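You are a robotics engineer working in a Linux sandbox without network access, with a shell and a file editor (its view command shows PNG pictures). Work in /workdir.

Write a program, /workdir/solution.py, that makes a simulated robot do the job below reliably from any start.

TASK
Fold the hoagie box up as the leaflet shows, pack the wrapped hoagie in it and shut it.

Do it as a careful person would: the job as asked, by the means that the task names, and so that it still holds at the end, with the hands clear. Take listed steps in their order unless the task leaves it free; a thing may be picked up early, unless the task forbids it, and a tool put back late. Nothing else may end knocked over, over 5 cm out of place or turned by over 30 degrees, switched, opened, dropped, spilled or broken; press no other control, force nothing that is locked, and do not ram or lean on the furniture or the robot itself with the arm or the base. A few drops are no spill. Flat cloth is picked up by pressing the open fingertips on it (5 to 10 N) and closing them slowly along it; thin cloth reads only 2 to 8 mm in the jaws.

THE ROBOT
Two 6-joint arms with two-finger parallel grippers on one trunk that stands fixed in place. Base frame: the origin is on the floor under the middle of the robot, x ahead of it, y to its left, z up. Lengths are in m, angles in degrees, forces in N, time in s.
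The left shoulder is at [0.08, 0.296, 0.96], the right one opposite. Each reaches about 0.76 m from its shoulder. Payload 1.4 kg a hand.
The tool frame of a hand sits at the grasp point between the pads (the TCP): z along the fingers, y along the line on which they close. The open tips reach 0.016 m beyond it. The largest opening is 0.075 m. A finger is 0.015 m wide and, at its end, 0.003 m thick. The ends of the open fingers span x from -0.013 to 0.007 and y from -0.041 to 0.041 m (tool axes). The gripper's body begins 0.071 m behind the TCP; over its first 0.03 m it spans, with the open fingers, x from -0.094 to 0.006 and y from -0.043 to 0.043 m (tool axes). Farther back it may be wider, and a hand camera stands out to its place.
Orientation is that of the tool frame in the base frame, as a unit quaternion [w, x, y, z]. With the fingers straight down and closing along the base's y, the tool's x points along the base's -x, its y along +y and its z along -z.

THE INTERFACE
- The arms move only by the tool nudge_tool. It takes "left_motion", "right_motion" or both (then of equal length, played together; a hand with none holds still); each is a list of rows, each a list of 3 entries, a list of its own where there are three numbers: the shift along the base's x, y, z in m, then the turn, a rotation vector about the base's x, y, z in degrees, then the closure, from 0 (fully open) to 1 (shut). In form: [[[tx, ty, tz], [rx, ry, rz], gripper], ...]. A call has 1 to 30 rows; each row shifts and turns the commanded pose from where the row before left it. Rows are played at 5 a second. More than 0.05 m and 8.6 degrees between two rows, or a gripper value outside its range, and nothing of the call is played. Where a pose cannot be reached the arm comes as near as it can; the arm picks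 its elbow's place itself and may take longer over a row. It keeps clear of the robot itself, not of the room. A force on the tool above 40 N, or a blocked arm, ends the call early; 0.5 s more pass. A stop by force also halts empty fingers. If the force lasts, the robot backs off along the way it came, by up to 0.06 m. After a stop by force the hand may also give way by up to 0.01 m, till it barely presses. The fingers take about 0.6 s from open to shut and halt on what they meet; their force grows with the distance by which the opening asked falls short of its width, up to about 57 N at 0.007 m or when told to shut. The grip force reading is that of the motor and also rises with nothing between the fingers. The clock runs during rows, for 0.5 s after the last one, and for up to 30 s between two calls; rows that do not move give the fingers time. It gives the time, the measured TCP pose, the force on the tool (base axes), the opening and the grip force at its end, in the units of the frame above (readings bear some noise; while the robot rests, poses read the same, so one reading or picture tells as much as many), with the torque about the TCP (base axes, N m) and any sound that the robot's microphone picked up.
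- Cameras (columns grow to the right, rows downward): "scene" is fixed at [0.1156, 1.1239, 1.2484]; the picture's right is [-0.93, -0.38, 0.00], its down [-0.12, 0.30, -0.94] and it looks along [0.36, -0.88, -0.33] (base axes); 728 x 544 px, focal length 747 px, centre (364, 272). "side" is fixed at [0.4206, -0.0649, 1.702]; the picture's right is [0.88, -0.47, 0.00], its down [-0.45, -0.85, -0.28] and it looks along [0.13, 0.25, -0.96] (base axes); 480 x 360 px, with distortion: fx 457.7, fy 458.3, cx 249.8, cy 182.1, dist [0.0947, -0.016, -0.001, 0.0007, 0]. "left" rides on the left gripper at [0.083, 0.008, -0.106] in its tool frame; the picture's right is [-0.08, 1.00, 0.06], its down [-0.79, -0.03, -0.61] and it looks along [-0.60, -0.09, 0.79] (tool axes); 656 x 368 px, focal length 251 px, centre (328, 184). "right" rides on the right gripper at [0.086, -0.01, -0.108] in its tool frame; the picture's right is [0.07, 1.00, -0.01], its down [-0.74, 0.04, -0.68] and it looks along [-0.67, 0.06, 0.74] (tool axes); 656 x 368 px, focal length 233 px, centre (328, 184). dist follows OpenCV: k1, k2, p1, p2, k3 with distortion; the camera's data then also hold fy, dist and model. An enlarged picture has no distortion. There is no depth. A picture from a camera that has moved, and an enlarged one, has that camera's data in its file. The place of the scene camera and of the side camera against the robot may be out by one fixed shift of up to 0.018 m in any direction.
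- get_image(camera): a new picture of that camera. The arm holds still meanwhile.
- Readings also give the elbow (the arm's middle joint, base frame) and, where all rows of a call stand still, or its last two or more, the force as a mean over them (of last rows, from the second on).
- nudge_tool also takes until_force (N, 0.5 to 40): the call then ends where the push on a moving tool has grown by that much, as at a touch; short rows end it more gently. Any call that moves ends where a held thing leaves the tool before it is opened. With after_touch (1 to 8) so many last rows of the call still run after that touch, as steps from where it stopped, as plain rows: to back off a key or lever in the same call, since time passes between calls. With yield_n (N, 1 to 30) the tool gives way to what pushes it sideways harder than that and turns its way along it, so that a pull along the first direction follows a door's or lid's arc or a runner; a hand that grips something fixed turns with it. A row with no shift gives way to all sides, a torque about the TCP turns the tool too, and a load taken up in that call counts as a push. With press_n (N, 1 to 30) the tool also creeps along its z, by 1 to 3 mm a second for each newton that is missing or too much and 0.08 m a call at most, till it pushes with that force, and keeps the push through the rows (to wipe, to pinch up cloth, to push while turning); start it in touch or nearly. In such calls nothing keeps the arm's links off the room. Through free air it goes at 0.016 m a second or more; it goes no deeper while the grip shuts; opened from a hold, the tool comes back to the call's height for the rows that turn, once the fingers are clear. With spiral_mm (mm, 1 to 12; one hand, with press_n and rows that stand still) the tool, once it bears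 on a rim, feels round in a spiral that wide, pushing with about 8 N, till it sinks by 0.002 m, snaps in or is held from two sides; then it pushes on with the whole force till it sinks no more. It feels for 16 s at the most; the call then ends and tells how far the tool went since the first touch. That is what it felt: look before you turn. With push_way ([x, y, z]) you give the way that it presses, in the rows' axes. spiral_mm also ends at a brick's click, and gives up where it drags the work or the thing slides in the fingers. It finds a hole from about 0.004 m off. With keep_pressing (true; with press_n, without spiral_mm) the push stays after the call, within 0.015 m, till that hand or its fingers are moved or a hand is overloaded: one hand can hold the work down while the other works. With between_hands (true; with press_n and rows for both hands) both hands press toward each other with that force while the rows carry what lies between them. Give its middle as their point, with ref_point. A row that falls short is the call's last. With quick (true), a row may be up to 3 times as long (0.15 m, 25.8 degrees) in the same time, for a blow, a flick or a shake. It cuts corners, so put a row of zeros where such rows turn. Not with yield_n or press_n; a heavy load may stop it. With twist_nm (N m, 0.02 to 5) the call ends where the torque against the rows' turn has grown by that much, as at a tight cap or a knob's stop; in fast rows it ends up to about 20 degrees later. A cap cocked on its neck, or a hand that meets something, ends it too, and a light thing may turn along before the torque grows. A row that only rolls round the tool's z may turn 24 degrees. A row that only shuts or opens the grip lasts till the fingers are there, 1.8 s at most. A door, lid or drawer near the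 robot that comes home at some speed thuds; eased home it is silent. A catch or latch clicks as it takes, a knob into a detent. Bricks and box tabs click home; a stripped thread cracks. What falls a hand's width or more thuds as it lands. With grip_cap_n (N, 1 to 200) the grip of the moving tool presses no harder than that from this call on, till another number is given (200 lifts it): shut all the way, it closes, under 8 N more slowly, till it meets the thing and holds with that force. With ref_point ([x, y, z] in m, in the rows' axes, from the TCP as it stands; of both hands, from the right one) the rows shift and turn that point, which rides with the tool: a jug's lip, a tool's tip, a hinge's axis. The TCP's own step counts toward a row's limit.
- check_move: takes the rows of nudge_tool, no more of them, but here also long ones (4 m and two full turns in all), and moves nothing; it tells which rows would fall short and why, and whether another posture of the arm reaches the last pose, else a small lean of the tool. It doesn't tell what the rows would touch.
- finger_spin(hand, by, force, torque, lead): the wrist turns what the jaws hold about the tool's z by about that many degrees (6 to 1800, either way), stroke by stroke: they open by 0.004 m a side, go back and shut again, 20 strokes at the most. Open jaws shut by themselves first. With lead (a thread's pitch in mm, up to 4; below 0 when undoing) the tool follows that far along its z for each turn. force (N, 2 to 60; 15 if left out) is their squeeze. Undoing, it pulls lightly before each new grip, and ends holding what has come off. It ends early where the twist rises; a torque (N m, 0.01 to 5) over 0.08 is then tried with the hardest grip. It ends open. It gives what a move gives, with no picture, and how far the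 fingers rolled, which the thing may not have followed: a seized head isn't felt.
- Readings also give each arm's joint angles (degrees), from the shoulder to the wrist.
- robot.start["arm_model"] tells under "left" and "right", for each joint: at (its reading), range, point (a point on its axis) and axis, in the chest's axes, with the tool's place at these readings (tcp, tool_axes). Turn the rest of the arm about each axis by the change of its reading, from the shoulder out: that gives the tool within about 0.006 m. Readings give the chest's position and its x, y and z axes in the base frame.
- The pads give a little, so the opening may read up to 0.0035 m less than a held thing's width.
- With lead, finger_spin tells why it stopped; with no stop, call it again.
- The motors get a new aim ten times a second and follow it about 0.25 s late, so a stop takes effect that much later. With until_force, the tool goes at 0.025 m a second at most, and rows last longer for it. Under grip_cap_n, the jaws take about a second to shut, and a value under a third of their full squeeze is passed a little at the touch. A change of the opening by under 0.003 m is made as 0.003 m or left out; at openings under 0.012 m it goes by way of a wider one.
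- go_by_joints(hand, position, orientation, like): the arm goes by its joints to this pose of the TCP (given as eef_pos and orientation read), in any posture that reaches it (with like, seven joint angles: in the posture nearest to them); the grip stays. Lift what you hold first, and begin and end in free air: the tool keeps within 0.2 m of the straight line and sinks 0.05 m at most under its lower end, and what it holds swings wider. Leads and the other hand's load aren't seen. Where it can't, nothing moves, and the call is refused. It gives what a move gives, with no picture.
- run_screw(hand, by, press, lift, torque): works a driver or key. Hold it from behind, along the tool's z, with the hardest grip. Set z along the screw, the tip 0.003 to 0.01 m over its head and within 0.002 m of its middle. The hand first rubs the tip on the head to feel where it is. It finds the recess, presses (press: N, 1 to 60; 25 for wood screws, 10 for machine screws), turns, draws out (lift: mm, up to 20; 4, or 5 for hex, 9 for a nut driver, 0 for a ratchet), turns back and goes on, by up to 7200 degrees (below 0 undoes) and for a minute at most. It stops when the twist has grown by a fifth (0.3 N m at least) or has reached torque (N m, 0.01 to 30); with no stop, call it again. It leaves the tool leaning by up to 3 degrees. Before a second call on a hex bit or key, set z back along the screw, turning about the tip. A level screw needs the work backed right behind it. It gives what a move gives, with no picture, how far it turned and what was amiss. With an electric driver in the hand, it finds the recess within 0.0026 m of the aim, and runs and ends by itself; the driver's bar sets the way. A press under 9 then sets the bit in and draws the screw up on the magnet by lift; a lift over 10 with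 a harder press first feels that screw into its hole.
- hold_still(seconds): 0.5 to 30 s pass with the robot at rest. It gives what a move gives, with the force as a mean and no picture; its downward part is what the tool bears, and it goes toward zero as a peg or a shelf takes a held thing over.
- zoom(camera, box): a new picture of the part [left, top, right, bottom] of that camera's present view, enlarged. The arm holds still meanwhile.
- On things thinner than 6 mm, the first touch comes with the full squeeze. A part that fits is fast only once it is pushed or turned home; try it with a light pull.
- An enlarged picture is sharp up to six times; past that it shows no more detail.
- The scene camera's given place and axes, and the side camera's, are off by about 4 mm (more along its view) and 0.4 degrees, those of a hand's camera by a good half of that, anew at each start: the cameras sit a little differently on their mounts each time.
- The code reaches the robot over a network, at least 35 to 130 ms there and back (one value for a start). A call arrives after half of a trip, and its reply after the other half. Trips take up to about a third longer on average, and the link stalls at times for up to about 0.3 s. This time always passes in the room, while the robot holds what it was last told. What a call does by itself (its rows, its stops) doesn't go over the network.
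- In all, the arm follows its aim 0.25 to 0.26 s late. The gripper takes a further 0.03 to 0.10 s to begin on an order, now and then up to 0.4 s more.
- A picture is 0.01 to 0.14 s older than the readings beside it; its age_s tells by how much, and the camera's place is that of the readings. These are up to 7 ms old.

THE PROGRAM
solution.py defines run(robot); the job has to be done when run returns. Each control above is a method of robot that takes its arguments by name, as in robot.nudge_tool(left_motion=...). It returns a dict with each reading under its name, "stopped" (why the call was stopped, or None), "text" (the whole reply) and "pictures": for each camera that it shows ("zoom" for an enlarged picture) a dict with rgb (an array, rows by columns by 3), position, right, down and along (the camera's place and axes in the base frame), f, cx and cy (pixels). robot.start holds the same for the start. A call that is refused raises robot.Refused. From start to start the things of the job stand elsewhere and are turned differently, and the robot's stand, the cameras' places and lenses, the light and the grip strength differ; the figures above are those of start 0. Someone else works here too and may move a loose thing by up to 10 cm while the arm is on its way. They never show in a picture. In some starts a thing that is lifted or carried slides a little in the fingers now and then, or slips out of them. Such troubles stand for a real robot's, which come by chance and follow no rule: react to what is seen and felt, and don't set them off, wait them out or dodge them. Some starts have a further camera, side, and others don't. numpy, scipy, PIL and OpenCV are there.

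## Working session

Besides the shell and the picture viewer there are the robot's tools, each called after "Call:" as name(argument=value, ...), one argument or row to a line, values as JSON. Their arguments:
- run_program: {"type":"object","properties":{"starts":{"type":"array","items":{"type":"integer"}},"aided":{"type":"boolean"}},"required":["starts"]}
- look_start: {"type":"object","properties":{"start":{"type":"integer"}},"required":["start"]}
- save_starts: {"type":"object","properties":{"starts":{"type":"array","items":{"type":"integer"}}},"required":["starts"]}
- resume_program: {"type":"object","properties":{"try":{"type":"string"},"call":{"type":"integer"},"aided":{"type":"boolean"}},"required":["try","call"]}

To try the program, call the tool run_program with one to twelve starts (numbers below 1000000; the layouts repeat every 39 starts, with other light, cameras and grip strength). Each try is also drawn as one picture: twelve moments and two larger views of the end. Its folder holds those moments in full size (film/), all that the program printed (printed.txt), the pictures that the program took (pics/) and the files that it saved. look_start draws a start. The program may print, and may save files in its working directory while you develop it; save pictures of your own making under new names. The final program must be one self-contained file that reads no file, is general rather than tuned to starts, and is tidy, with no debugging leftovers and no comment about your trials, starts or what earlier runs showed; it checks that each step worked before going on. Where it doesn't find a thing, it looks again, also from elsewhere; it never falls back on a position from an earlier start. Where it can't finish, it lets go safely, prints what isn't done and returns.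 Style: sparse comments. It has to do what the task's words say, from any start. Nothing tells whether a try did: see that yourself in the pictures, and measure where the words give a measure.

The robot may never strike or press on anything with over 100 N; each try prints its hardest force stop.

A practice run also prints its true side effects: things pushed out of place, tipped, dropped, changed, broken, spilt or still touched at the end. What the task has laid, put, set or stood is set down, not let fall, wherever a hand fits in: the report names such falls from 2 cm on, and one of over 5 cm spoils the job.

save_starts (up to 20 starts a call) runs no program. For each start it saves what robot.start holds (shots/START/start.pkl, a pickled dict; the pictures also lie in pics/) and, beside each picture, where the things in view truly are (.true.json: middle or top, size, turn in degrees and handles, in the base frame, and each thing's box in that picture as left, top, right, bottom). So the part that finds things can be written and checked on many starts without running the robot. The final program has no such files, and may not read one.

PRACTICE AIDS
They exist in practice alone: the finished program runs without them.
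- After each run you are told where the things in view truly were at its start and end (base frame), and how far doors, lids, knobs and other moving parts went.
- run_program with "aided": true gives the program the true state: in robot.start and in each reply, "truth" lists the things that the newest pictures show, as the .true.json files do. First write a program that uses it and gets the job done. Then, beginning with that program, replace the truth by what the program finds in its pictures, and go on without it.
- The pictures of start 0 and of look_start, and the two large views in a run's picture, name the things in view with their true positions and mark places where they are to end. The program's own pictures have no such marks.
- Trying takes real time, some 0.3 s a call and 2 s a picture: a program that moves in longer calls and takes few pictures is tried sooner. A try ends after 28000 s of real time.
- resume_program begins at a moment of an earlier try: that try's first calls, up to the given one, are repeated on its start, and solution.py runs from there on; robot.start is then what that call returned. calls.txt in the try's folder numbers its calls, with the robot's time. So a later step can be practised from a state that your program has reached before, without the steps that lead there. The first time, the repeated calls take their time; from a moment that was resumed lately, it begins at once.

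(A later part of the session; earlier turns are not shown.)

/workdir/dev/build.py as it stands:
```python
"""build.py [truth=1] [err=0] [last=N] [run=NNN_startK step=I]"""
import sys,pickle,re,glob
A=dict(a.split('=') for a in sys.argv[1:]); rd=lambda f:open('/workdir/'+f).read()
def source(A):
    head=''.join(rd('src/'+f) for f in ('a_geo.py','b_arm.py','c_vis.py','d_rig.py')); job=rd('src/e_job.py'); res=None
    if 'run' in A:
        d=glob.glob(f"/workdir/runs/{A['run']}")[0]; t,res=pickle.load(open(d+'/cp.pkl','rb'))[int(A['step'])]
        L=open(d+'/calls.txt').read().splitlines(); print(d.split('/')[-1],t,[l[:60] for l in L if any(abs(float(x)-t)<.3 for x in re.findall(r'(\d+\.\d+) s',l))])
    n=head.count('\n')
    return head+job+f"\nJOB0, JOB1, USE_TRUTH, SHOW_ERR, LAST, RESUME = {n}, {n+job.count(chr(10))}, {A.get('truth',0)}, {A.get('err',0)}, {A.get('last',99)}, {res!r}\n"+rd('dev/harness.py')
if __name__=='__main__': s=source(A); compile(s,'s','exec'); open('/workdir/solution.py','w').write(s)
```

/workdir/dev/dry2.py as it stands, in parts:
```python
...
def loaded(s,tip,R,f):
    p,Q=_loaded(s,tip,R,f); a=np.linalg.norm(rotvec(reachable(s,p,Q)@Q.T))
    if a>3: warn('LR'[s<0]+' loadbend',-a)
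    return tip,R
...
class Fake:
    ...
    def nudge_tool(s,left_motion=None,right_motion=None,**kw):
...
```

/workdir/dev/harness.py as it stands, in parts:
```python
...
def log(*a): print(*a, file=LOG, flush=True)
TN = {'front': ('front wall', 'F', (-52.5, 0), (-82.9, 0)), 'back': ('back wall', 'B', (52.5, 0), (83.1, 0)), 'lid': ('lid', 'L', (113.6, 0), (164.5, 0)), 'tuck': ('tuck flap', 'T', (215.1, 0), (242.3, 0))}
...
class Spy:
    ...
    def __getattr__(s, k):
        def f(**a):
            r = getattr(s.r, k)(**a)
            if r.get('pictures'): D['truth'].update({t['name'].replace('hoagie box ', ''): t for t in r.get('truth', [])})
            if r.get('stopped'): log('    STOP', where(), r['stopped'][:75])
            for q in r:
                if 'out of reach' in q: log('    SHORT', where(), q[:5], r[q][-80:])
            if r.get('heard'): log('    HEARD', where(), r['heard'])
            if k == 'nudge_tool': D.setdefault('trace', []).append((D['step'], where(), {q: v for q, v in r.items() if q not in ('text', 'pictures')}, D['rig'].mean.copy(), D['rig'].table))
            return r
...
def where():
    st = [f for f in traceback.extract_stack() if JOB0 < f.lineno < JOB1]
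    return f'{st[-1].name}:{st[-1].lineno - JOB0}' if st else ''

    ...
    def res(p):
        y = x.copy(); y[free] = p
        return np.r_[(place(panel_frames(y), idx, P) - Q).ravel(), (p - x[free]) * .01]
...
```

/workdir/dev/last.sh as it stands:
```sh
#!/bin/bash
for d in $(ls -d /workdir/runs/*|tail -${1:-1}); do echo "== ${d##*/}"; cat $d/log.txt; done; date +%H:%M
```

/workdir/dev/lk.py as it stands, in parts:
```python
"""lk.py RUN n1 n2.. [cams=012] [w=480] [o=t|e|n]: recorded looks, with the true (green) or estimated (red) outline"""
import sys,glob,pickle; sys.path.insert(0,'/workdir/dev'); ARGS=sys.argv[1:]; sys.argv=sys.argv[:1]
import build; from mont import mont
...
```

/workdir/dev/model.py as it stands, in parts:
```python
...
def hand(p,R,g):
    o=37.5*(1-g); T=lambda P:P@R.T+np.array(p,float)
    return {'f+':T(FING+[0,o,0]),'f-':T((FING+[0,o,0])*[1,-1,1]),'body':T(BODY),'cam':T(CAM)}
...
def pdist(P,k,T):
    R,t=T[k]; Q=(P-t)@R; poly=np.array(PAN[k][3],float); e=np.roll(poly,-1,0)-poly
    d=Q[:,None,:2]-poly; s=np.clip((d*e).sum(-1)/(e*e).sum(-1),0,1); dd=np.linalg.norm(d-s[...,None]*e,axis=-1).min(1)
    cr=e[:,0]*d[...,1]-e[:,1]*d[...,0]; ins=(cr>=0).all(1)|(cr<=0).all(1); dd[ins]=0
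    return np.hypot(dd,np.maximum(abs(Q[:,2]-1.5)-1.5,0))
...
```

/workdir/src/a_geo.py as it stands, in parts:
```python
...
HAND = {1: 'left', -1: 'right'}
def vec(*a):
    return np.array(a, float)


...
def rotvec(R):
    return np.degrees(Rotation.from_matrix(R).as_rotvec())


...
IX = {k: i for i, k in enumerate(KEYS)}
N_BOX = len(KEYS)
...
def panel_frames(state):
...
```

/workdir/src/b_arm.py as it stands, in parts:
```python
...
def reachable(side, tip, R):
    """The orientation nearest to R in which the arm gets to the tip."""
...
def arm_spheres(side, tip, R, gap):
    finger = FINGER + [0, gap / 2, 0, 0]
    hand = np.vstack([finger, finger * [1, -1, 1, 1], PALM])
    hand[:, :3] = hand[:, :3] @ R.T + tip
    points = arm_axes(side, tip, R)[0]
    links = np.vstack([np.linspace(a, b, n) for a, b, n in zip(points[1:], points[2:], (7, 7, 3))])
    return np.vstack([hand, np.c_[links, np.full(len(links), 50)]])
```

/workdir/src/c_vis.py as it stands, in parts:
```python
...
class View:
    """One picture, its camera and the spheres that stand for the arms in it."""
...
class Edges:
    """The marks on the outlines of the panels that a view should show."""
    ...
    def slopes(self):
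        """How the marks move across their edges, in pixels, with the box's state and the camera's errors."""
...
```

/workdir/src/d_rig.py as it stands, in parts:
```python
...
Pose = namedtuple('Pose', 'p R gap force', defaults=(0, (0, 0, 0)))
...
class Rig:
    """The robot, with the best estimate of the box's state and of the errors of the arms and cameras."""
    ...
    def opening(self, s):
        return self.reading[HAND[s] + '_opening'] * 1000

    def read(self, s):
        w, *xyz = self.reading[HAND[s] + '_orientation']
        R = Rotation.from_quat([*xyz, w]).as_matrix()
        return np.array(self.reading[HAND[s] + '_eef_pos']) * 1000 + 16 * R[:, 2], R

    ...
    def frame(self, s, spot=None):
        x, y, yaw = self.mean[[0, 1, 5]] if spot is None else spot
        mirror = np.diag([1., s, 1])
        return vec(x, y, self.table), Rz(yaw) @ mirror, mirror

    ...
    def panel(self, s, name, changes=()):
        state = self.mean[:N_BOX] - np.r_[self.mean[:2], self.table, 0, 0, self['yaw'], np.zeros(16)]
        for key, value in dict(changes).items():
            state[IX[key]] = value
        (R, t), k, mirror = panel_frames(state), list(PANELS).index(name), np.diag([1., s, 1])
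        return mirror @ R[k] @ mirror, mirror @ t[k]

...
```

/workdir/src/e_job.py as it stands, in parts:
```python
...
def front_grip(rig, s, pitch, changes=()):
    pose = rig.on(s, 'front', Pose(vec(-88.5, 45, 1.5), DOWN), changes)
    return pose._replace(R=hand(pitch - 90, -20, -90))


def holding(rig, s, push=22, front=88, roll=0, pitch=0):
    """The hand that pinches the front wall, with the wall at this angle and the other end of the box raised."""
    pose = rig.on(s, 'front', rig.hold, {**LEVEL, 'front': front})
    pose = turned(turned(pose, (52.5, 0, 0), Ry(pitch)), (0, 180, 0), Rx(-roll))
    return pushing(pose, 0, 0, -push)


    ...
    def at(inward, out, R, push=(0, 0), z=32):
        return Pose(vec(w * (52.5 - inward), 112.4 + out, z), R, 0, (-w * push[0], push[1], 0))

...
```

View /workdir/view/m.png

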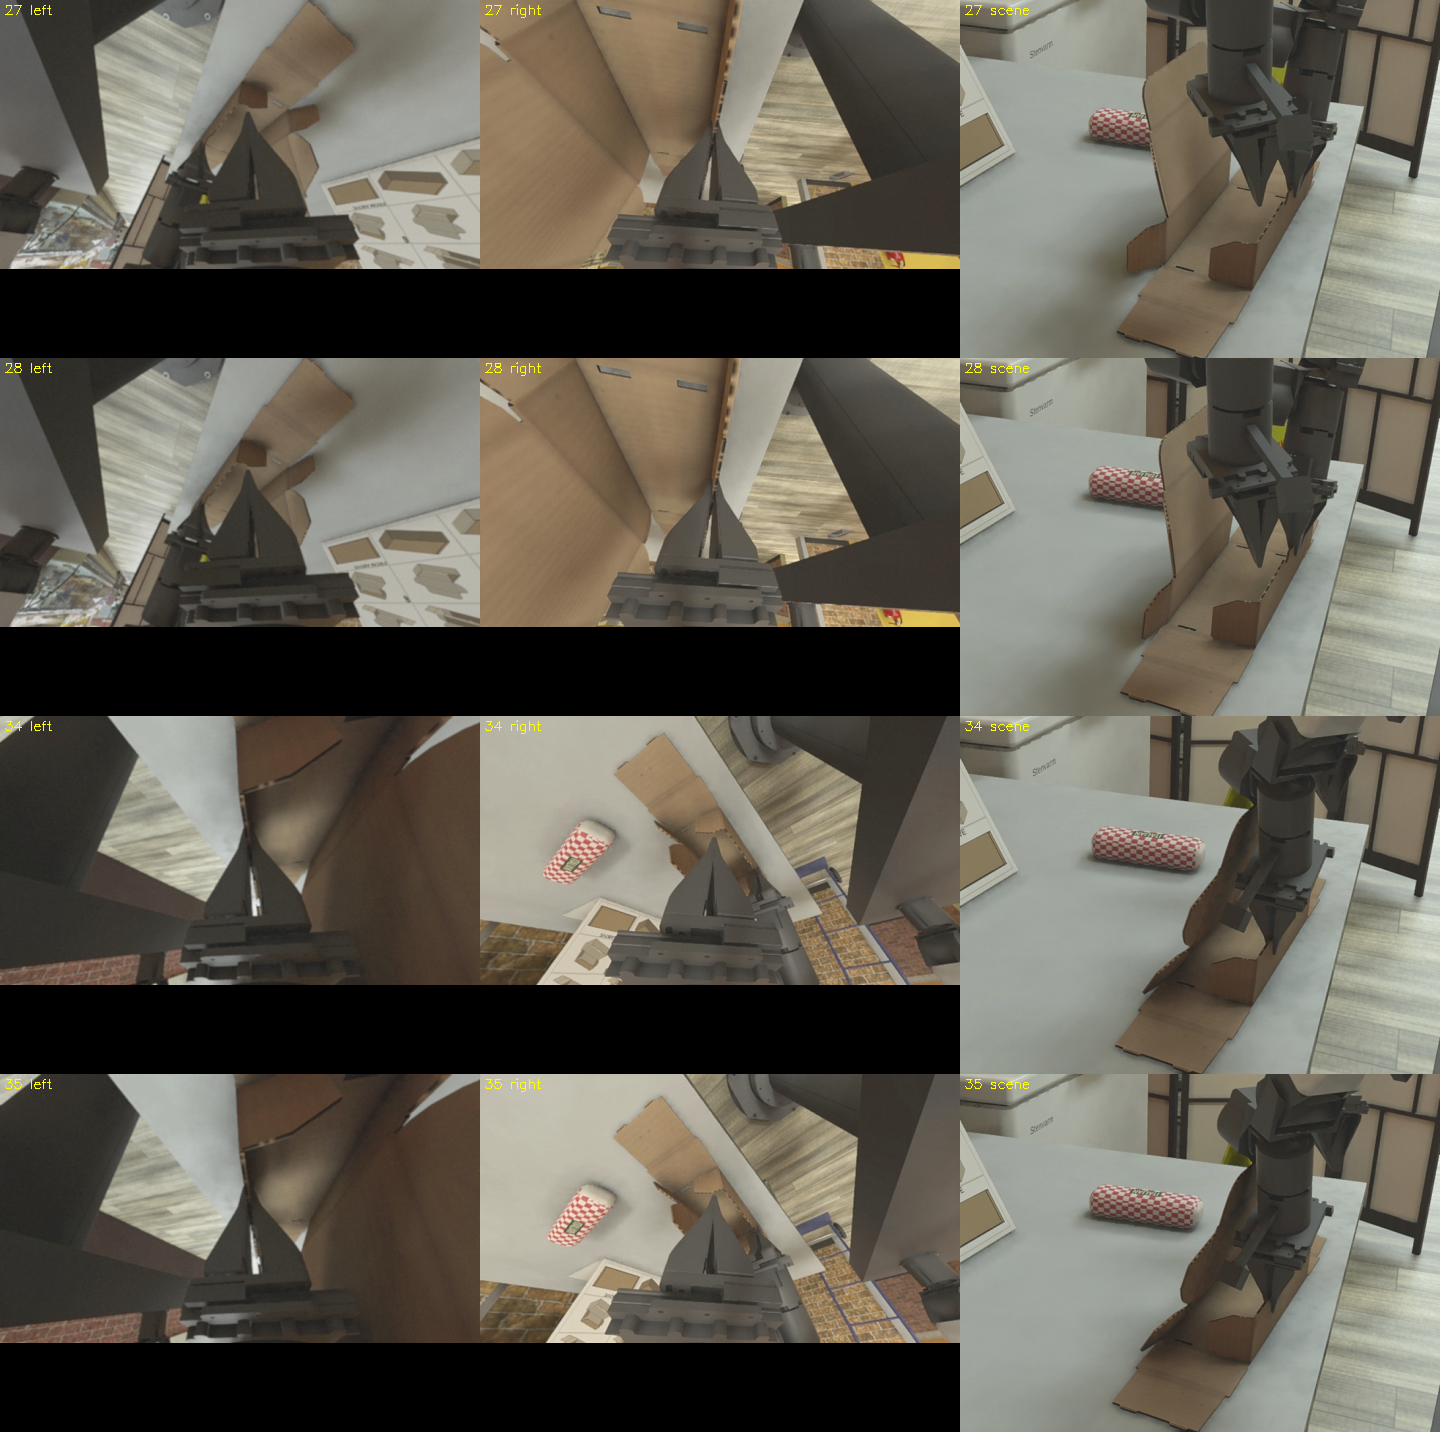

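```bash
cd /workdir && sed -n 41,56p dev/side.py; cat > dev/tr.py <<'E'
"""tr.py RUN t0 t1 [l|r|lr]: fingertips in box axes after each call"""
import sys; A=sys.argv[1:]; sys.argv=sys.argv[:1]; sys.path.insert(0,'/workdir/dev')
from lk import *
T=pickle.load(open(f"/workdir/runs/{A[0].replace('_','_start')}/trace.pkl",'rb')); keys=A[4].split(',') if len(A)>4 else []
for step,w,r,mean,table in T:
    if float(A[1])<=r['t']<=float(A[2]):
        g=Rig.__new__(Rig); g.mean,g.table,g.reading,g.gap=mean,table,r,{1:0,-1:0}; tr={t['name'].replace('hoagie box ',''):t for t in r.get('truth',[])}
        print(f"{r['t']:.0f} {w.split(':')[-1]}",*[f"{g.at(s).p} g{g.opening(s):.0f}" for s in HAND if HAND[s][0] in A[3]],*[f"{v[1]}={tr[v[0]]['now']:.0f}" for v in TN.values() if v[1] in keys and v[0] in tr])
E
python3 dev/tr.py 072_10 213 238 l B,lbe,L,lw;python3 dev/tr.py 072_10 302 328 r B,rbe,L
```

```text
def ear(b,s,w,wait=3,dv=20):
    k='lr'[s<0]+'bf'[w<0]+'e'; h=HAND[s]; A=np.array
    R0,R1=(O(8,-20,90),)*2 if w<0 else (O(-25,-45,60),O(-42,-45,60))
    P=lambda a,v,R,f=(0,0),z=32:(A([w*(52.5-a),112.4+v,z]),R,1,A([-w*f[0],f[1],0.]))
    if w<0: mv(b,s,[P(-22,60,R0,z=90),P(-22,34,R0)])
    else: mv(b,s,[P(30,95,R0,z=70),P(-42,85,R0),P(-48,32,R0)])
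    c=servo(b,s,[P(0,30,R0,(2.5,0)),P(25,28,R1,(2.5,-.5))]); b.st('  a',[h],need=[k])
    c=servo(b,s,[P(24,0,R1,(0,-3))],cor=c*.5); b.st('  b',[h])
    c=servo(b,s,[P(24,-dv,R1,(-1,-2.5))],cor=c); b.st('  c',[h]); b.wait(wait)
    mv(b,s,[P(28,0,R1,(0,-1)),P(28,22,R1),(P(28,25,R1)[0]-70*R1[:,2],R1,1)],step=15); b.st(k,[],need=[k]); b.hint(**{k:82})
    assert ang(b,k,80)>68
218 363 [103 143 33] g0 B=91 L=-16 lbe=-34 lw=27
220 366 [37 144 35] g0 B=124 L=-17 lbe=1 lw=27
221 366 [36 144 35] g0 B=124 L=-18 lbe=1 lw=27
222 366 [34 144 34] g0 B=125 L=-19 lbe=1 lw=27
223 368 [33 107 42] g0 B=126 L=-20 lbe=1 lw=27
224 368 [33 107 42] g0 B=126 L=-20 lbe=1 lw=27
225 368 [32 107 41] g0 B=128 L=-22 lbe=1 lw=27
226 369 [35 93 41] g0 B=127 L=-22 lbe=-4 lw=27
227 369 [35 92 41] g0 B=127 L=-22 lbe=-6 lw=27
228 369 [36 91 41] g0 B=127 L=-22 lbe=-6 lw=27
234 371 [-8 183 65] g0 B=96 L=-15 lbe=-11 lw=27
237 372 [-66 165 135] g0 B=96 L=-15 lw=27
307 363 [102 146 33] g0 B=93 L=-13 rbe=-34
310 366 [41 146 34] g0 B=115 L=-16 rbe=5
311 366 [39 146 34] g0 B=116 L=-17 rbe=5
312 366 [37 146 34] g0 B=117 L=-18 rbe=5
313 368 [33 110 41] g0 B=124 L=-16 rbe=1
314 368 [33 108 42] g0 B=124 L=-16 rbe=1
315 368 [32 108 41] g0 B=125 L=-18 rbe=1
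316 369 [38 97 40] g0 B=125 L=-19 rbe=1
317 369 [39 96 40] g0 B=125 L=-19 rbe=1
318 369 [40 94 40] g0 B=126 L=-19 rbe=1
324 371 [-5 186 67] g0 B=119 L=-14 rbe=-8
327 372 [-65 164 138] g0 B=119 L=-14 rbe=-8
```

```bash
cd /workdir && cat > /tmp/h.py <<'E'
import sys; sys.path.insert(0,'/workdir/dev'); sys.argv=sys.argv[:1]
import model as M, numpy as np, build
exec(compile(build.source({}).split('# ======== dev')[0],'s','exec')); np.set_printoptions(precision=0,suppress=True,linewidth=200)
def mk(x=400,y=10,yaw=0,**A):
    g=Rig.__new__(Rig); g.mean=np.r_[x,y,735.,0,0,yaw,np.zeros(61)]; g.table=735
    for k,v in A.items(): g.mean[IX[k]]=v
    return g
def world(g,s,pose):
    o,ax,m=g.frame(s); return o+ax@pose.p,ax@pose.R@m
def bend(g,s,pose):
    t,R=world(g,s,pose); t,R=loaded(s,t,R,g.frame(s)[1]@pose.force); return round(np.linalg.norm(rotvec(reachable(s,t,R)@R.T)))
E
cat > /tmp/s.py <<'E'
exec(open('/tmp/h.py').read())
for x in (400,450):
  for s in (-1,1):
    g=mk(x,front=88,back=87,lid=-14); R,t=g.panel(s,'front'); h=front_grip(g,s,88); g.hold=Pose((h.p-t)@R,R.T@h.R); o=[]
    for F in (88,100,110,120):
        p=holding(g,s,22,F); tip,Q=world(g,s,p); H=np.vstack(list(M.hand(tip,Q,.97).values())); 
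        for B in range(60,140):
            g.mean[IX['back']]=B; fr=panel_frames(g.mean[:N_BOX]); T={'Lid':(fr[0][3],fr[1][3]),'T':(fr[0][4],fr[1][4])}
            if min(M.pdist(H[::3],k,T).min() for k in T)<3: break
        o.append((F,bend(g,s,p._replace(force=(0,0,0))),bend(g,s,p),B))
    print(x,s,o)
E
python3 /tmp/s.py; sed -n 28,44p dev/model.py
```

```text
400 -1 [(88, 0, 0, 121), (100, 0, 0, 109), (110, 0, 0, 98), (120, 0, 0, 86)]
400 1 [(88, 0, 0, 121), (100, 0, 0, 109), (110, 0, 0, 98), (120, 0, 0, 86)]
450 -1 [(88, 0, 0, 121), (100, 0, 0, 109), (110, 0, 0, 98), (120, 2, 2, 86)]
450 1 [(88, 0, 0, 121), (100, 0, 0, 109), (110, 0, 0, 98), (120, 1, 0, 86)]
    return dict(ok=ok,L=L,j=np.array(j),pts=(S,E,P4,Wp))
def grid(lo,hi,s=4):
    ax=[np.linspace(a,b,max(2,int((b-a)/s)+1)) for a,b in zip(lo,hi)]
    G=np.stack(np.meshgrid(*ax,indexing='ij'),-1).reshape(-1,3)
    return G[((G==lo)|(G==hi)).any(1)]
def _finger():
    P=[]
    for h in np.arange(0,85,2.):
        x0=np.interp(h,[0,8,17,40,55,66,77,78,85],[-7,-9,-15,-38,-57,-94,-94,-44,-44]); t=np.interp(h,[0,22,60,85],[3,6,22,22])
        for x in np.linspace(x0,6,int((6-x0)/3)+2): P+=[(x,0,-h),(x,t,-h)]
        for y in np.linspace(0,t,int(t/3)+2): P+=[(x0,y,-h),(6,y,-h)]
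    return np.array(P)
FING=_finger()
def cyl(c,r,h0,h1,s=5):
    return np.array([(c+r*np.cos(a),r*np.sin(a),-h) for h in np.arange(h0,h1,s) for a in np.arange(0,6.28,s/r)])
BODY=np.vstack([grid([-94,-43,-101],[6,43,-84]),grid([-94,-15,-125],[-74,15,-101]),cyl(-44,30,100,215)])
CAM=np.vstack([grid([-15,-5,-133],[75,5,-123]),grid([70,-15,-140],[104,15,-106])])
```

```bash
cd /workdir && python3 dev/tr.py 072_29 80 94 r; python3 dev/lk.py 072_29 19 w=500
```

```text
83 196 [-70 30 21] g0
84 197 [-74 31 18] g0
85 197 [-74 31 18] g0
85 197 [-74 31 18] g0
86 200 [-74 30 8] g0
87 200 [-74 30 8] g0
88 200 [-74 30 8] g0
89 200 [-74 30 7] g0
90 200 [-74 30 7] g0
91 200 [-74 30 5] g0
92 200 [-75 31 4] g0
92 200 [-74 31 4] g0
93 200 [-74 31 4] g0
```

View /workdir/view/m.png

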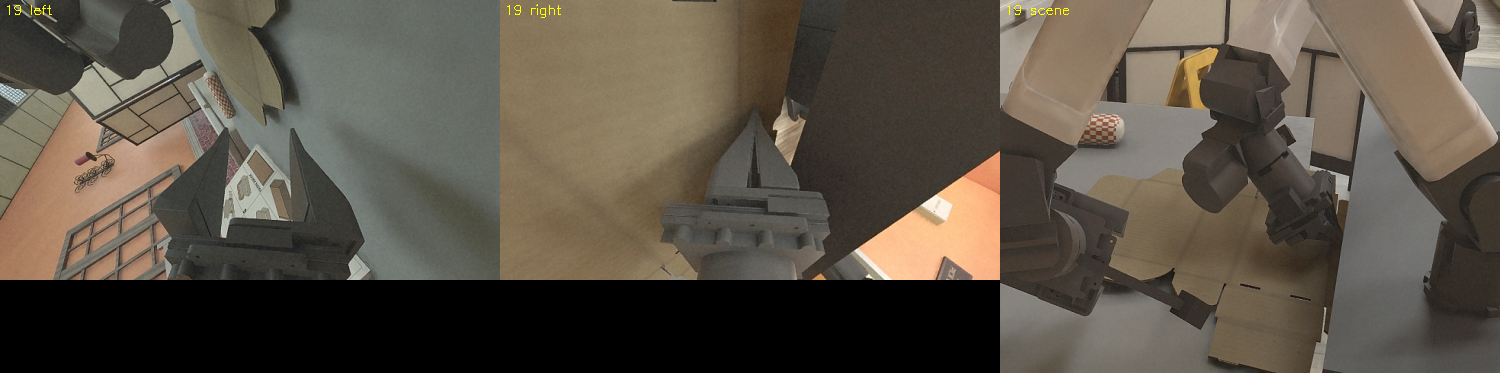

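```bash
cd /workdir && grep -rh -A6 -i "check_move" runs/*/calls.txt | head -5; grep -rl "check_move" dev/*.py | head; grep -rh -i "would end\|all rows\|can be played" runs/*/printed.txt runs/*/log.txt 2>/dev/null | head -5; python3 - <<'E'
import pickle
T=pickle.load(open('/workdir/runs/072_start29/trace.pkl','rb'))
for t in T:
    r=t[2]
    if any('reach' in k for k in r): print({k:v for k,v in r.items() if k!='truth' and not k.startswith(('left_','right_','chest'))})
E
```

```text
20 29.1 s check_move
21 29.2 s check_move
22 29.2 s get_image
{'stopped': None, 't': 83.9, 'right hand out of reach, approached as far as the arm can': "row 1 (row 1: the arm would meet the robot's body; short by 0.003 m and 0.0 degrees)", "right joints allow a turn about the tool's z of": [0.0, 0.0]}
{'stopped': None, 't': 84.6, 'right hand out of reach, approached as far as the arm can': "row 1 (row 1: the arm would meet the robot's body; short by 0.007 m and 0.0 degrees)", "right joints allow a turn about the tool's z of": [0.0, 0.0]}
{'stopped': None, 't': 85.4, 'right hand out of reach, approached as far as the arm can': "row 1 (row 1: the arm would meet the robot's body; short by 0.009 m and 0.0 degrees)", "right joints allow a turn about the tool's z of": [0.0, 0.0]}
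```

```bash
cd /workdir && cat > solution.py <<'E'
import numpy as np
def run(robot):
    f=open('log.txt','w'); Z=[[[0,0,0],[0,0,0],0]]
    def P(n,r): print(n,r['t'],r['right_eef_pos'],r['right_orientation'],[r[k][-60:] for k in r if 'reach' in k],file=f,flush=True)
    print(robot.check_move(right_motion=Z),file=f)
    r0=robot.nudge_tool(right_motion=[[[0,0,-.04],[0,0,0],0]]*4); P('down',r0)
    m=[[[-.01,0,0],[0,0,0],0]]*8
    print(robot.check_move(right_motion=m)['text'],file=f)
    P('short',robot.nudge_tool(right_motion=m)); P('zero',robot.nudge_tool(right_motion=Z))
    P('back',robot.nudge_tool(right_motion=[[[.01,0,0],[0,0,0],0]]*8))
    P('joints',robot.go_by_joints(hand='right',position=list(np.array(robot.start['right_eef_pos'])+[0,0,-.16]),orientation=robot.start['right_orientation']))
    P('zero',robot.nudge_tool(right_motion=Z))
E
```

```text
(no output)
```

Call:
run_program(
  starts=[10],
  aided=true,
)

```text
start 10: the program ran to its end; ended at 9 s after 8 calls; force stops 0; side effects: none; picture: runs/073_start10/film.png
truly, at the start (base frame, m): hoagie box middle [0.439, 0.093, 0.732], turned -92.0 degrees; wrapped hoagie middle [0.616, -0.139, 0.753], turned -10.0 degrees; hoagie box inside top [0.443, 0.093, 0.733], turned -92.0 degrees; hoagie box right front ear middle [0.353, -0.04, 0.732], turned to -0.0 degrees (shut 90.0, open 0.0); hoagie box right inner wall middle [0.432, -0.12, 0.732], turned to 0.0 degrees (shut 90.0, open 0.0); hoagie box right wall top middle [0.433, -0.087, 0.732], turned to 0.0 degrees (shut 90.0, open 0.0); hoagie box right outer wall middle [0.435, -0.053, 0.732], turned to 0.0 degrees (shut 90.0, open 0.0); hoagie box left front ear middle [0.362, 0.231, 0.732], turned to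 -0.0 degrees (shut 90.0, open 0.0); hoagie box front wall middle [0.357, 0.096, 0.732], turned to -0.0 degrees (shut 90.0, open 0.0); hoagie box left outer wall middle [0.444, 0.24, 0.732], turned to -0.0 degrees (shut 90.0, open 0.0); hoagie box right back ear middle [0.516, -0.045, 0.732], turned to 0.0 degrees (shut 90.0, open 0.0); hoagie box left wall top middle [0.445, 0.273, 0.732], turned to 0.0 degrees (shut 90.0, open 0.0); hoagie box left inner wall middle [0.446, 0.307, 0.732], turned to 0.0 degrees (shut 90.0, open 0.0); hoagie box left back ear middle [0.525, 0.226, 0.732], turned to 0.0 degrees (shut 90.0, open 0.0); hoagie box back wall middle [0.522, 0.09, 0.732], turned to -0.0 degrees (shut 90.0, open 0.0); hoagie box right lid wing middle [0.6, -0.039, 0.732], turned to 0.0 degrees (shut 90.0, open 0.0)
truly, at the end (base frame, m): hoagie box middle [0.439, 0.093, 0.732], turned -92.0 degrees; wrapped hoagie middle [0.616, -0.139, 0.753], turned -10.0 degrees; hoagie box inside top [0.443, 0.093, 0.733], turned -92.0 degrees; hoagie box right front ear middle [0.353, -0.04, 0.732], turned to -0.0 degrees (shut 90.0, open 0.0); hoagie box right inner wall middle [0.432, -0.12, 0.732], turned to 0.0 degrees (shut 90.0, open 0.0); hoagie box right wall top middle [0.433, -0.087, 0.732], turned to 0.0 degrees (shut 90.0, open 0.0); hoagie box right outer wall middle [0.435, -0.053, 0.732], turned to 0.0 degrees (shut 90.0, open 0.0); hoagie box right back ear middle [0.516, -0.045, 0.732], turned to 0.0 degrees (shut 90.0, open 0.0); hoagie box front wall middle [0.357, 0.096, 0.732], turned to -0.0 degrees (shut 90.0, open 0.0); hoagie box left front ear middle [0.362, 0.231, 0.732], turned to -0.0 degrees (shut 90.0, open 0.0); hoagie box right lid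 wing middle [0.6, -0.039, 0.732], turned to 0.0 degrees (shut 90.0, open 0.0); hoagie box back wall middle [0.522, 0.09, 0.732], turned to -0.0 degrees (shut 90.0, open 0.0); hoagie box left outer wall middle [0.444, 0.24, 0.732], turned to -0.0 degrees (shut 90.0, open 0.0); hoagie box left wall top middle [0.445, 0.273, 0.732], turned to 0.0 degrees (shut 90.0, open 0.0); hoagie box left inner wall middle [0.446, 0.307, 0.732], turned to 0.0 degrees (shut 90.0, open 0.0); hoagie box left back ear middle [0.525, 0.226, 0.732], turned to 0.0 degrees (shut 90.0, open 0.0)
truly, parts that move: hoagie box right front ear turns from 90 (shut) to 0 (open) degrees: -0 at the start, -0 to -0 on the way, -0 at the end; hoagie box right inner wall turns from 90 (shut) to 0 (open) degrees: 0 at the start, 0 to 0 on the way, 0 at the end; hoagie box right wall top turns from 90 (shut) to 0 (open) degrees: 0 at the start, 0 to 0 on the way, 0 at the end; hoagie box right outer wall turns from 90 (shut) to 0 (open) degrees: 0 at the start, 0 to 0 on the way, 0 at the end; hoagie box left front ear turns from 90 (shut) to 0 (open) degrees: -0 at the start, -0 to -0 on the way, -0 at the end; hoagie box front wall turns from 90 (shut) to 0 (open) degrees: -0 at the start, -0 to -0 on the way, -0 at the end; hoagie box left outer wall turns from 90 (shut) to 0 (open) degrees: -0 at the start, -0 to -0 on the way, -0 at the end; hoagie box right back ear turns from 90 (shut) to 0 (open) degrees: 0 at the start, 0 to 0 on the way, 0 at the end
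```

```bash
cd /workdir && dev/last.sh
```

```text
== 073_start10
{'stopped': None, 'text': 'every row is in reach', 'every row is in reach': '', 'truth': [{'name': 'hoagie box', 'centre': [0.439, 0.093, 0.732], 'size': [0.231, 0.105, 0.003], 'yaw': -92.0, 'tilt': 0, 'foot_top_z': [0.73, 0.733]}, {'name': 'wrapped hoagie', 'centre': [0.616, -0.139, 0.753], 'size': [0.18, 0.055, 0.045], 'yaw': -10.0, 'tilt': 0, 'foot_top_z': [0.73, 0.775]}, {'name': 'hoagie box inside', 'top': [0.443, 0.093, 0.733], 'size': [0.187, 0.078], 'yaw': -92.0}, {'name': 'hoagie box right front ear', 'centre': [0.353, -0.04, 0.732], 'handles': [[0.357, -0.057, 0.732]], 'moves': 'turns', 'axis': [-1.0, 0.03, 0.0], 'pivot': [0.352, -0.017, 0.732], 'now': -0.0, 'shut_open': [90.0, 0.0]}, {'name': 'hoagie box right inner wall', 'centre': [0.432, -0.12, 0.732], 'handles': [[0.432, -0.143, 0.732]], 'moves': 'turns', 'axis': [-1.0, 0.03, 0.0], 'pivot': [0.433, -0.09, 0.732], 'now': 0.0, 'shut_open': [90.0, 0.0]}, {'name': 'hoagie box right wall top', 'centre': [0.433, -0.087, 0.732], 'moves': 'turns', 'axis': [-1.0, 0.03, 0.0], 'pivot': [0.434, -0.084, 0.732], 'now': 0.0, 'shut_open': [90.0, 0.0]}, {'name': 'hoagie box right outer wall', 'centre': [0.435, -0.053, 0.732], 'moves': 'turns', 'axis': [-1.0, 0.03, 0.0], 'pivot': [0.436, -0.023, 0.732], 'now': 0.0, 'shut_open': [90.0, 0.0]}, {'name': 'hoagie box left front ear', 'centre': [0.362, 0.231, 0.732], 'handles': [[0.367, 0.248, 0.732]], 'moves': 'turns', 'axis': [1.0, -0.03, 0.0], 'pivot': [0.359, 0.208, 0.732], 'now': -0.0, 'shut_open': [90.0, 0.0]}, {'name': 'hoagie box front wall', 'centre': [0.357, 0.096, 0.732], 'moves': 'turns', 'axis': [0.03, 1.0, 0.0], 'pivot': [0.387, 0.095, 0.732], 'now': -0.0, 'shut_open': [90.0, 0.0]}, {'name': 'hoagie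 box left outer wall', 'centre': [0.444, 0.24, 0.732], 'moves': 'turns', 'axis': [1.0, -0.03, 0.0], 'pivot': [0.443, 0.209, 0.732], 'now': -0.0, 'shut_open': [90.0, 0.0]}, {'name': 'hoagie box right back ear', 'centre': [0.516, -0.045, 0.732], 'handles': [[0.512, -0.062, 0.732]], 'moves': 'turns', 'axis': [-1.0, 0.03, 0.0], 'pivot': [0.519, -0.022, 0.732], 'now': 0.0, 'shut_open': [90.0, 0.0]}, {'name': 'hoagie box left wall top', 'centre': [0.445, 0.273, 0.732], 'moves': 'turns', 'axis': [1.0, -0.03, 0.0], 'pivot': [0.445, 0.27, 0.732], 'now': 0.0, 'shut_open': [90.0, 0.0]}, {'name': 'hoagie box left inner wall', 'centre': [0.446, 0.307, 0.732], 'handles': [[0.447, 0.329, 0.732]], 'moves': 'turns', 'axis': [1.0, -0.03, 0.0], 'pivot': [0.445, 0.277, 0.732], 'now': 0.0, 'shut_open': [90.0, 0.0]}, {'name': 'hoagie box left back ear', 'centre': [0.525, 0.226, 0.732], 'handles': [[0.522, 0.243, 0.732]], 'moves': 'turns', 'axis': [1.0, -0.03, 0.0], 'pivot': [0.527, 0.203, 0.732], 'now': 0.0, 'shut_open': [90.0, 0.0]}, {'name': 'hoagie box back wall', 'centre': [0.522, 0.09, 0.732], 'moves': 'turns', 'axis': [-0.03, -1.0, 0.0], 'pivot': [0.492, 0.091, 0.732], 'now': -0.0, 'shut_open': [90.0, 0.0]}, {'name': 'hoagie box right lid wing', 'centre': [0.6, -0.039, 0.732], 'handles': [[0.609, -0.061, 0.732]], 'moves': 'turns', 'axis': [-1.0, 0.03, 0.0], 'pivot': [0.599, -0.017, 0.732], 'now': 0.0, 'shut_open': [90.0, 0.0]}], 'pictures': {}}
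down 1.6 [0.3061, -0.1338, 0.8138] [0.002, 0.001, 1.0, 0.003] []
every row is in reach
short 4.0 [0.2258, -0.1361, 0.8121] [-0.003, -0.001, 1.0, 0.001] []
zero 4.8 [0.2257, -0.1362, 0.812] [-0.003, -0.001, 1.0, 0.001] []
back 7.0 [0.3039, -0.136, 0.8138] [0.001, 0.001, 1.0, 0.003] []
joints 7.9 [0.3035, -0.1357, 0.8131] [0.001, 0.001, 1.0, 0.003] []
zero 8.7 [0.3035, -0.1357, 0.8131] [0.001, 0.001, 1.0, 0.003] []
10:51
```

```bash
cd /workdir && cat >> /tmp/h.py <<'E'
def fakeview(g,s,pose,others=()):
    tip,R=world(g,s,pose); ax=np.array([[0,1,0],[-.77,0,-.64],[-.64,0,.77]])@R.T
    pic=dict(rgb=np.zeros((368,656,3),np.uint8),f=245,cx=328,cy=184,position=(tip+R@vec(85,0,-123))/1000,right=ax[0],down=ax[1],along=ax[2])
    sp=np.vstack([arm_spheres(s,tip,R,pose.gap)]+[arm_spheres(-s,*world(g,-s,o),o.gap) for o in others])
    return View(HAND[s],pic,{s:(tip,R)},np.zeros(15),sp)
def boxclear(g,s,pose):
    H=np.vstack(list(M.hand(*world(g,s,pose),1-pose.gap/75).values()))[::7]; fr=panel_frames(g.mean[:N_BOX])
    N=['base','F','B','Lid','T']+[a+b for a in 'lr' for b in ('fe','be','w','o','t','i')]; T=dict(zip(N,zip(*fr)))
    return min(M.pdist(H,k,T).min() for k in T)
def standclear(g,s,pose):
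    H=np.vstack(list(M.hand(*world(g,s,pose),1-pose.gap/75).values()))[::7]; return np.hypot(np.maximum(H[:,0]-155,0),np.maximum(abs(H[:,2]-867)-26,0)).min()
E
cat > /tmp/s.py <<'E'
exec(open('/tmp/h.py').read())
from scipy.spatial import cKDTree
G=[]
for be,o,w in ((-30,0,27),(80,35,0),(80,0,97)):
    g=mk(front=88,back=90,lid=-14); 
    for s in HAND: g.mean[[IX['back ear',s],IX['front ear',s],IX['outer',s],IX['wing',s]]]=be,max(be,0),o,w
    G.append(g)
hold=front_grip(G[0],-1,88); HT=cKDTree(np.vstack(list(M.hand(*world(G[0],-1,hold),1).values()))); res=[]; rng=np.random.default_rng(0)
C=[(-65,165,140,0,-12,-50)]+[tuple(int(a) for a in rng.uniform((-100,170,100,-30,-45,-50),(0,260,180,10,-10,40))//5*5) for _ in range(350)]
for c in C:
    p=Pose(vec(*c[:3]),hand(*c[3:]))
    if bend(G[0],1,p) or standclear(G[0],1,p)<30: continue
    hd=HT.query(np.vstack(list(M.hand(*world(G[0],1,p),1).values()))[::20])[0].min(); cl=min(boxclear(g,1,p) for g in G[:2])
    if (hd<50 or cl<35) and res: continue
    v=fakeview(G[0],1,p,[hold]); sc=[]
    for g in G:
        e=Edges(v,g.mean[:N_BOX]); J=e.slopes()[0]; w=e.weight*np.where(e.rim,1,.3); H=J.T@(J*w[:,None])/9+np.diag(1/np.r_[7,7,.5,.4,.7,3,[12]*16]**2); sd=np.sqrt(np.diag(np.linalg.inv(H)))
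        sc.append(sd[[0,1,5]+[IX[k] for k in ('front','back','lid','tuck',('back ear',1),('front ear',1),('outer',1),('wing',1))]])
    res.append((np.log(sc).mean(),c,round(hd),round(cl),np.mean(sc,0)*10))
print(res[0]); [print(r) for r in sorted(res,key=lambda r:r[0])[:7]]
E
python3 /tmp/s.py
```

```text
(np.float64(0.7612113629172729), (-65, 165, 140, 0, -12, -50), 105, 77, array([  7.,   7.,   4.,  15.,  19.,  59., 120.,  32.,  34.,  24.,  69.]))
(np.float64(0.24940144990934426), (-15, 190, 105, -20, -25, -5), 173, 37, array([ 4.,  6.,  2., 10., 12., 21., 32., 31., 27., 14., 61.]))
(np.float64(0.29650622537368115), (-20, 220, 120, -15, -20, 5), 200, 42, array([ 7.,  7.,  2., 11., 13., 20., 29., 28., 28., 18., 27.]))
(np.float64(0.31610933700116334), (-10, 205, 130, -10, -25, 5), 186, 54, array([ 6.,  6.,  2., 11., 13., 20., 30., 28., 28., 21., 30.]))
(np.float64(0.32791236120454637), (-10, 230, 115, 5, -35, 20), 212, 38, array([ 5.,  8.,  2., 12., 11., 17., 32., 30., 33., 30., 25.]))
(np.float64(0.3307412600280444), (-5, 190, 150, 0, -40, 25), 174, 62, array([ 5.,  7.,  2., 12., 12., 19., 29., 33., 30., 28., 27.]))
(np.float64(0.34742146715120975), (-10, 200, 130, -20, -15, -20), 174, 54, array([ 4.,  7.,  2., 10., 13., 22., 42., 29., 29., 19., 60.]))
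(np.float64(0.35207281556971615), (-25, 175, 125, -15, -15, 5), 155, 61, array([ 5.,  6.,  3., 10., 14., 22., 34., 27., 24., 18., 66.]))
```

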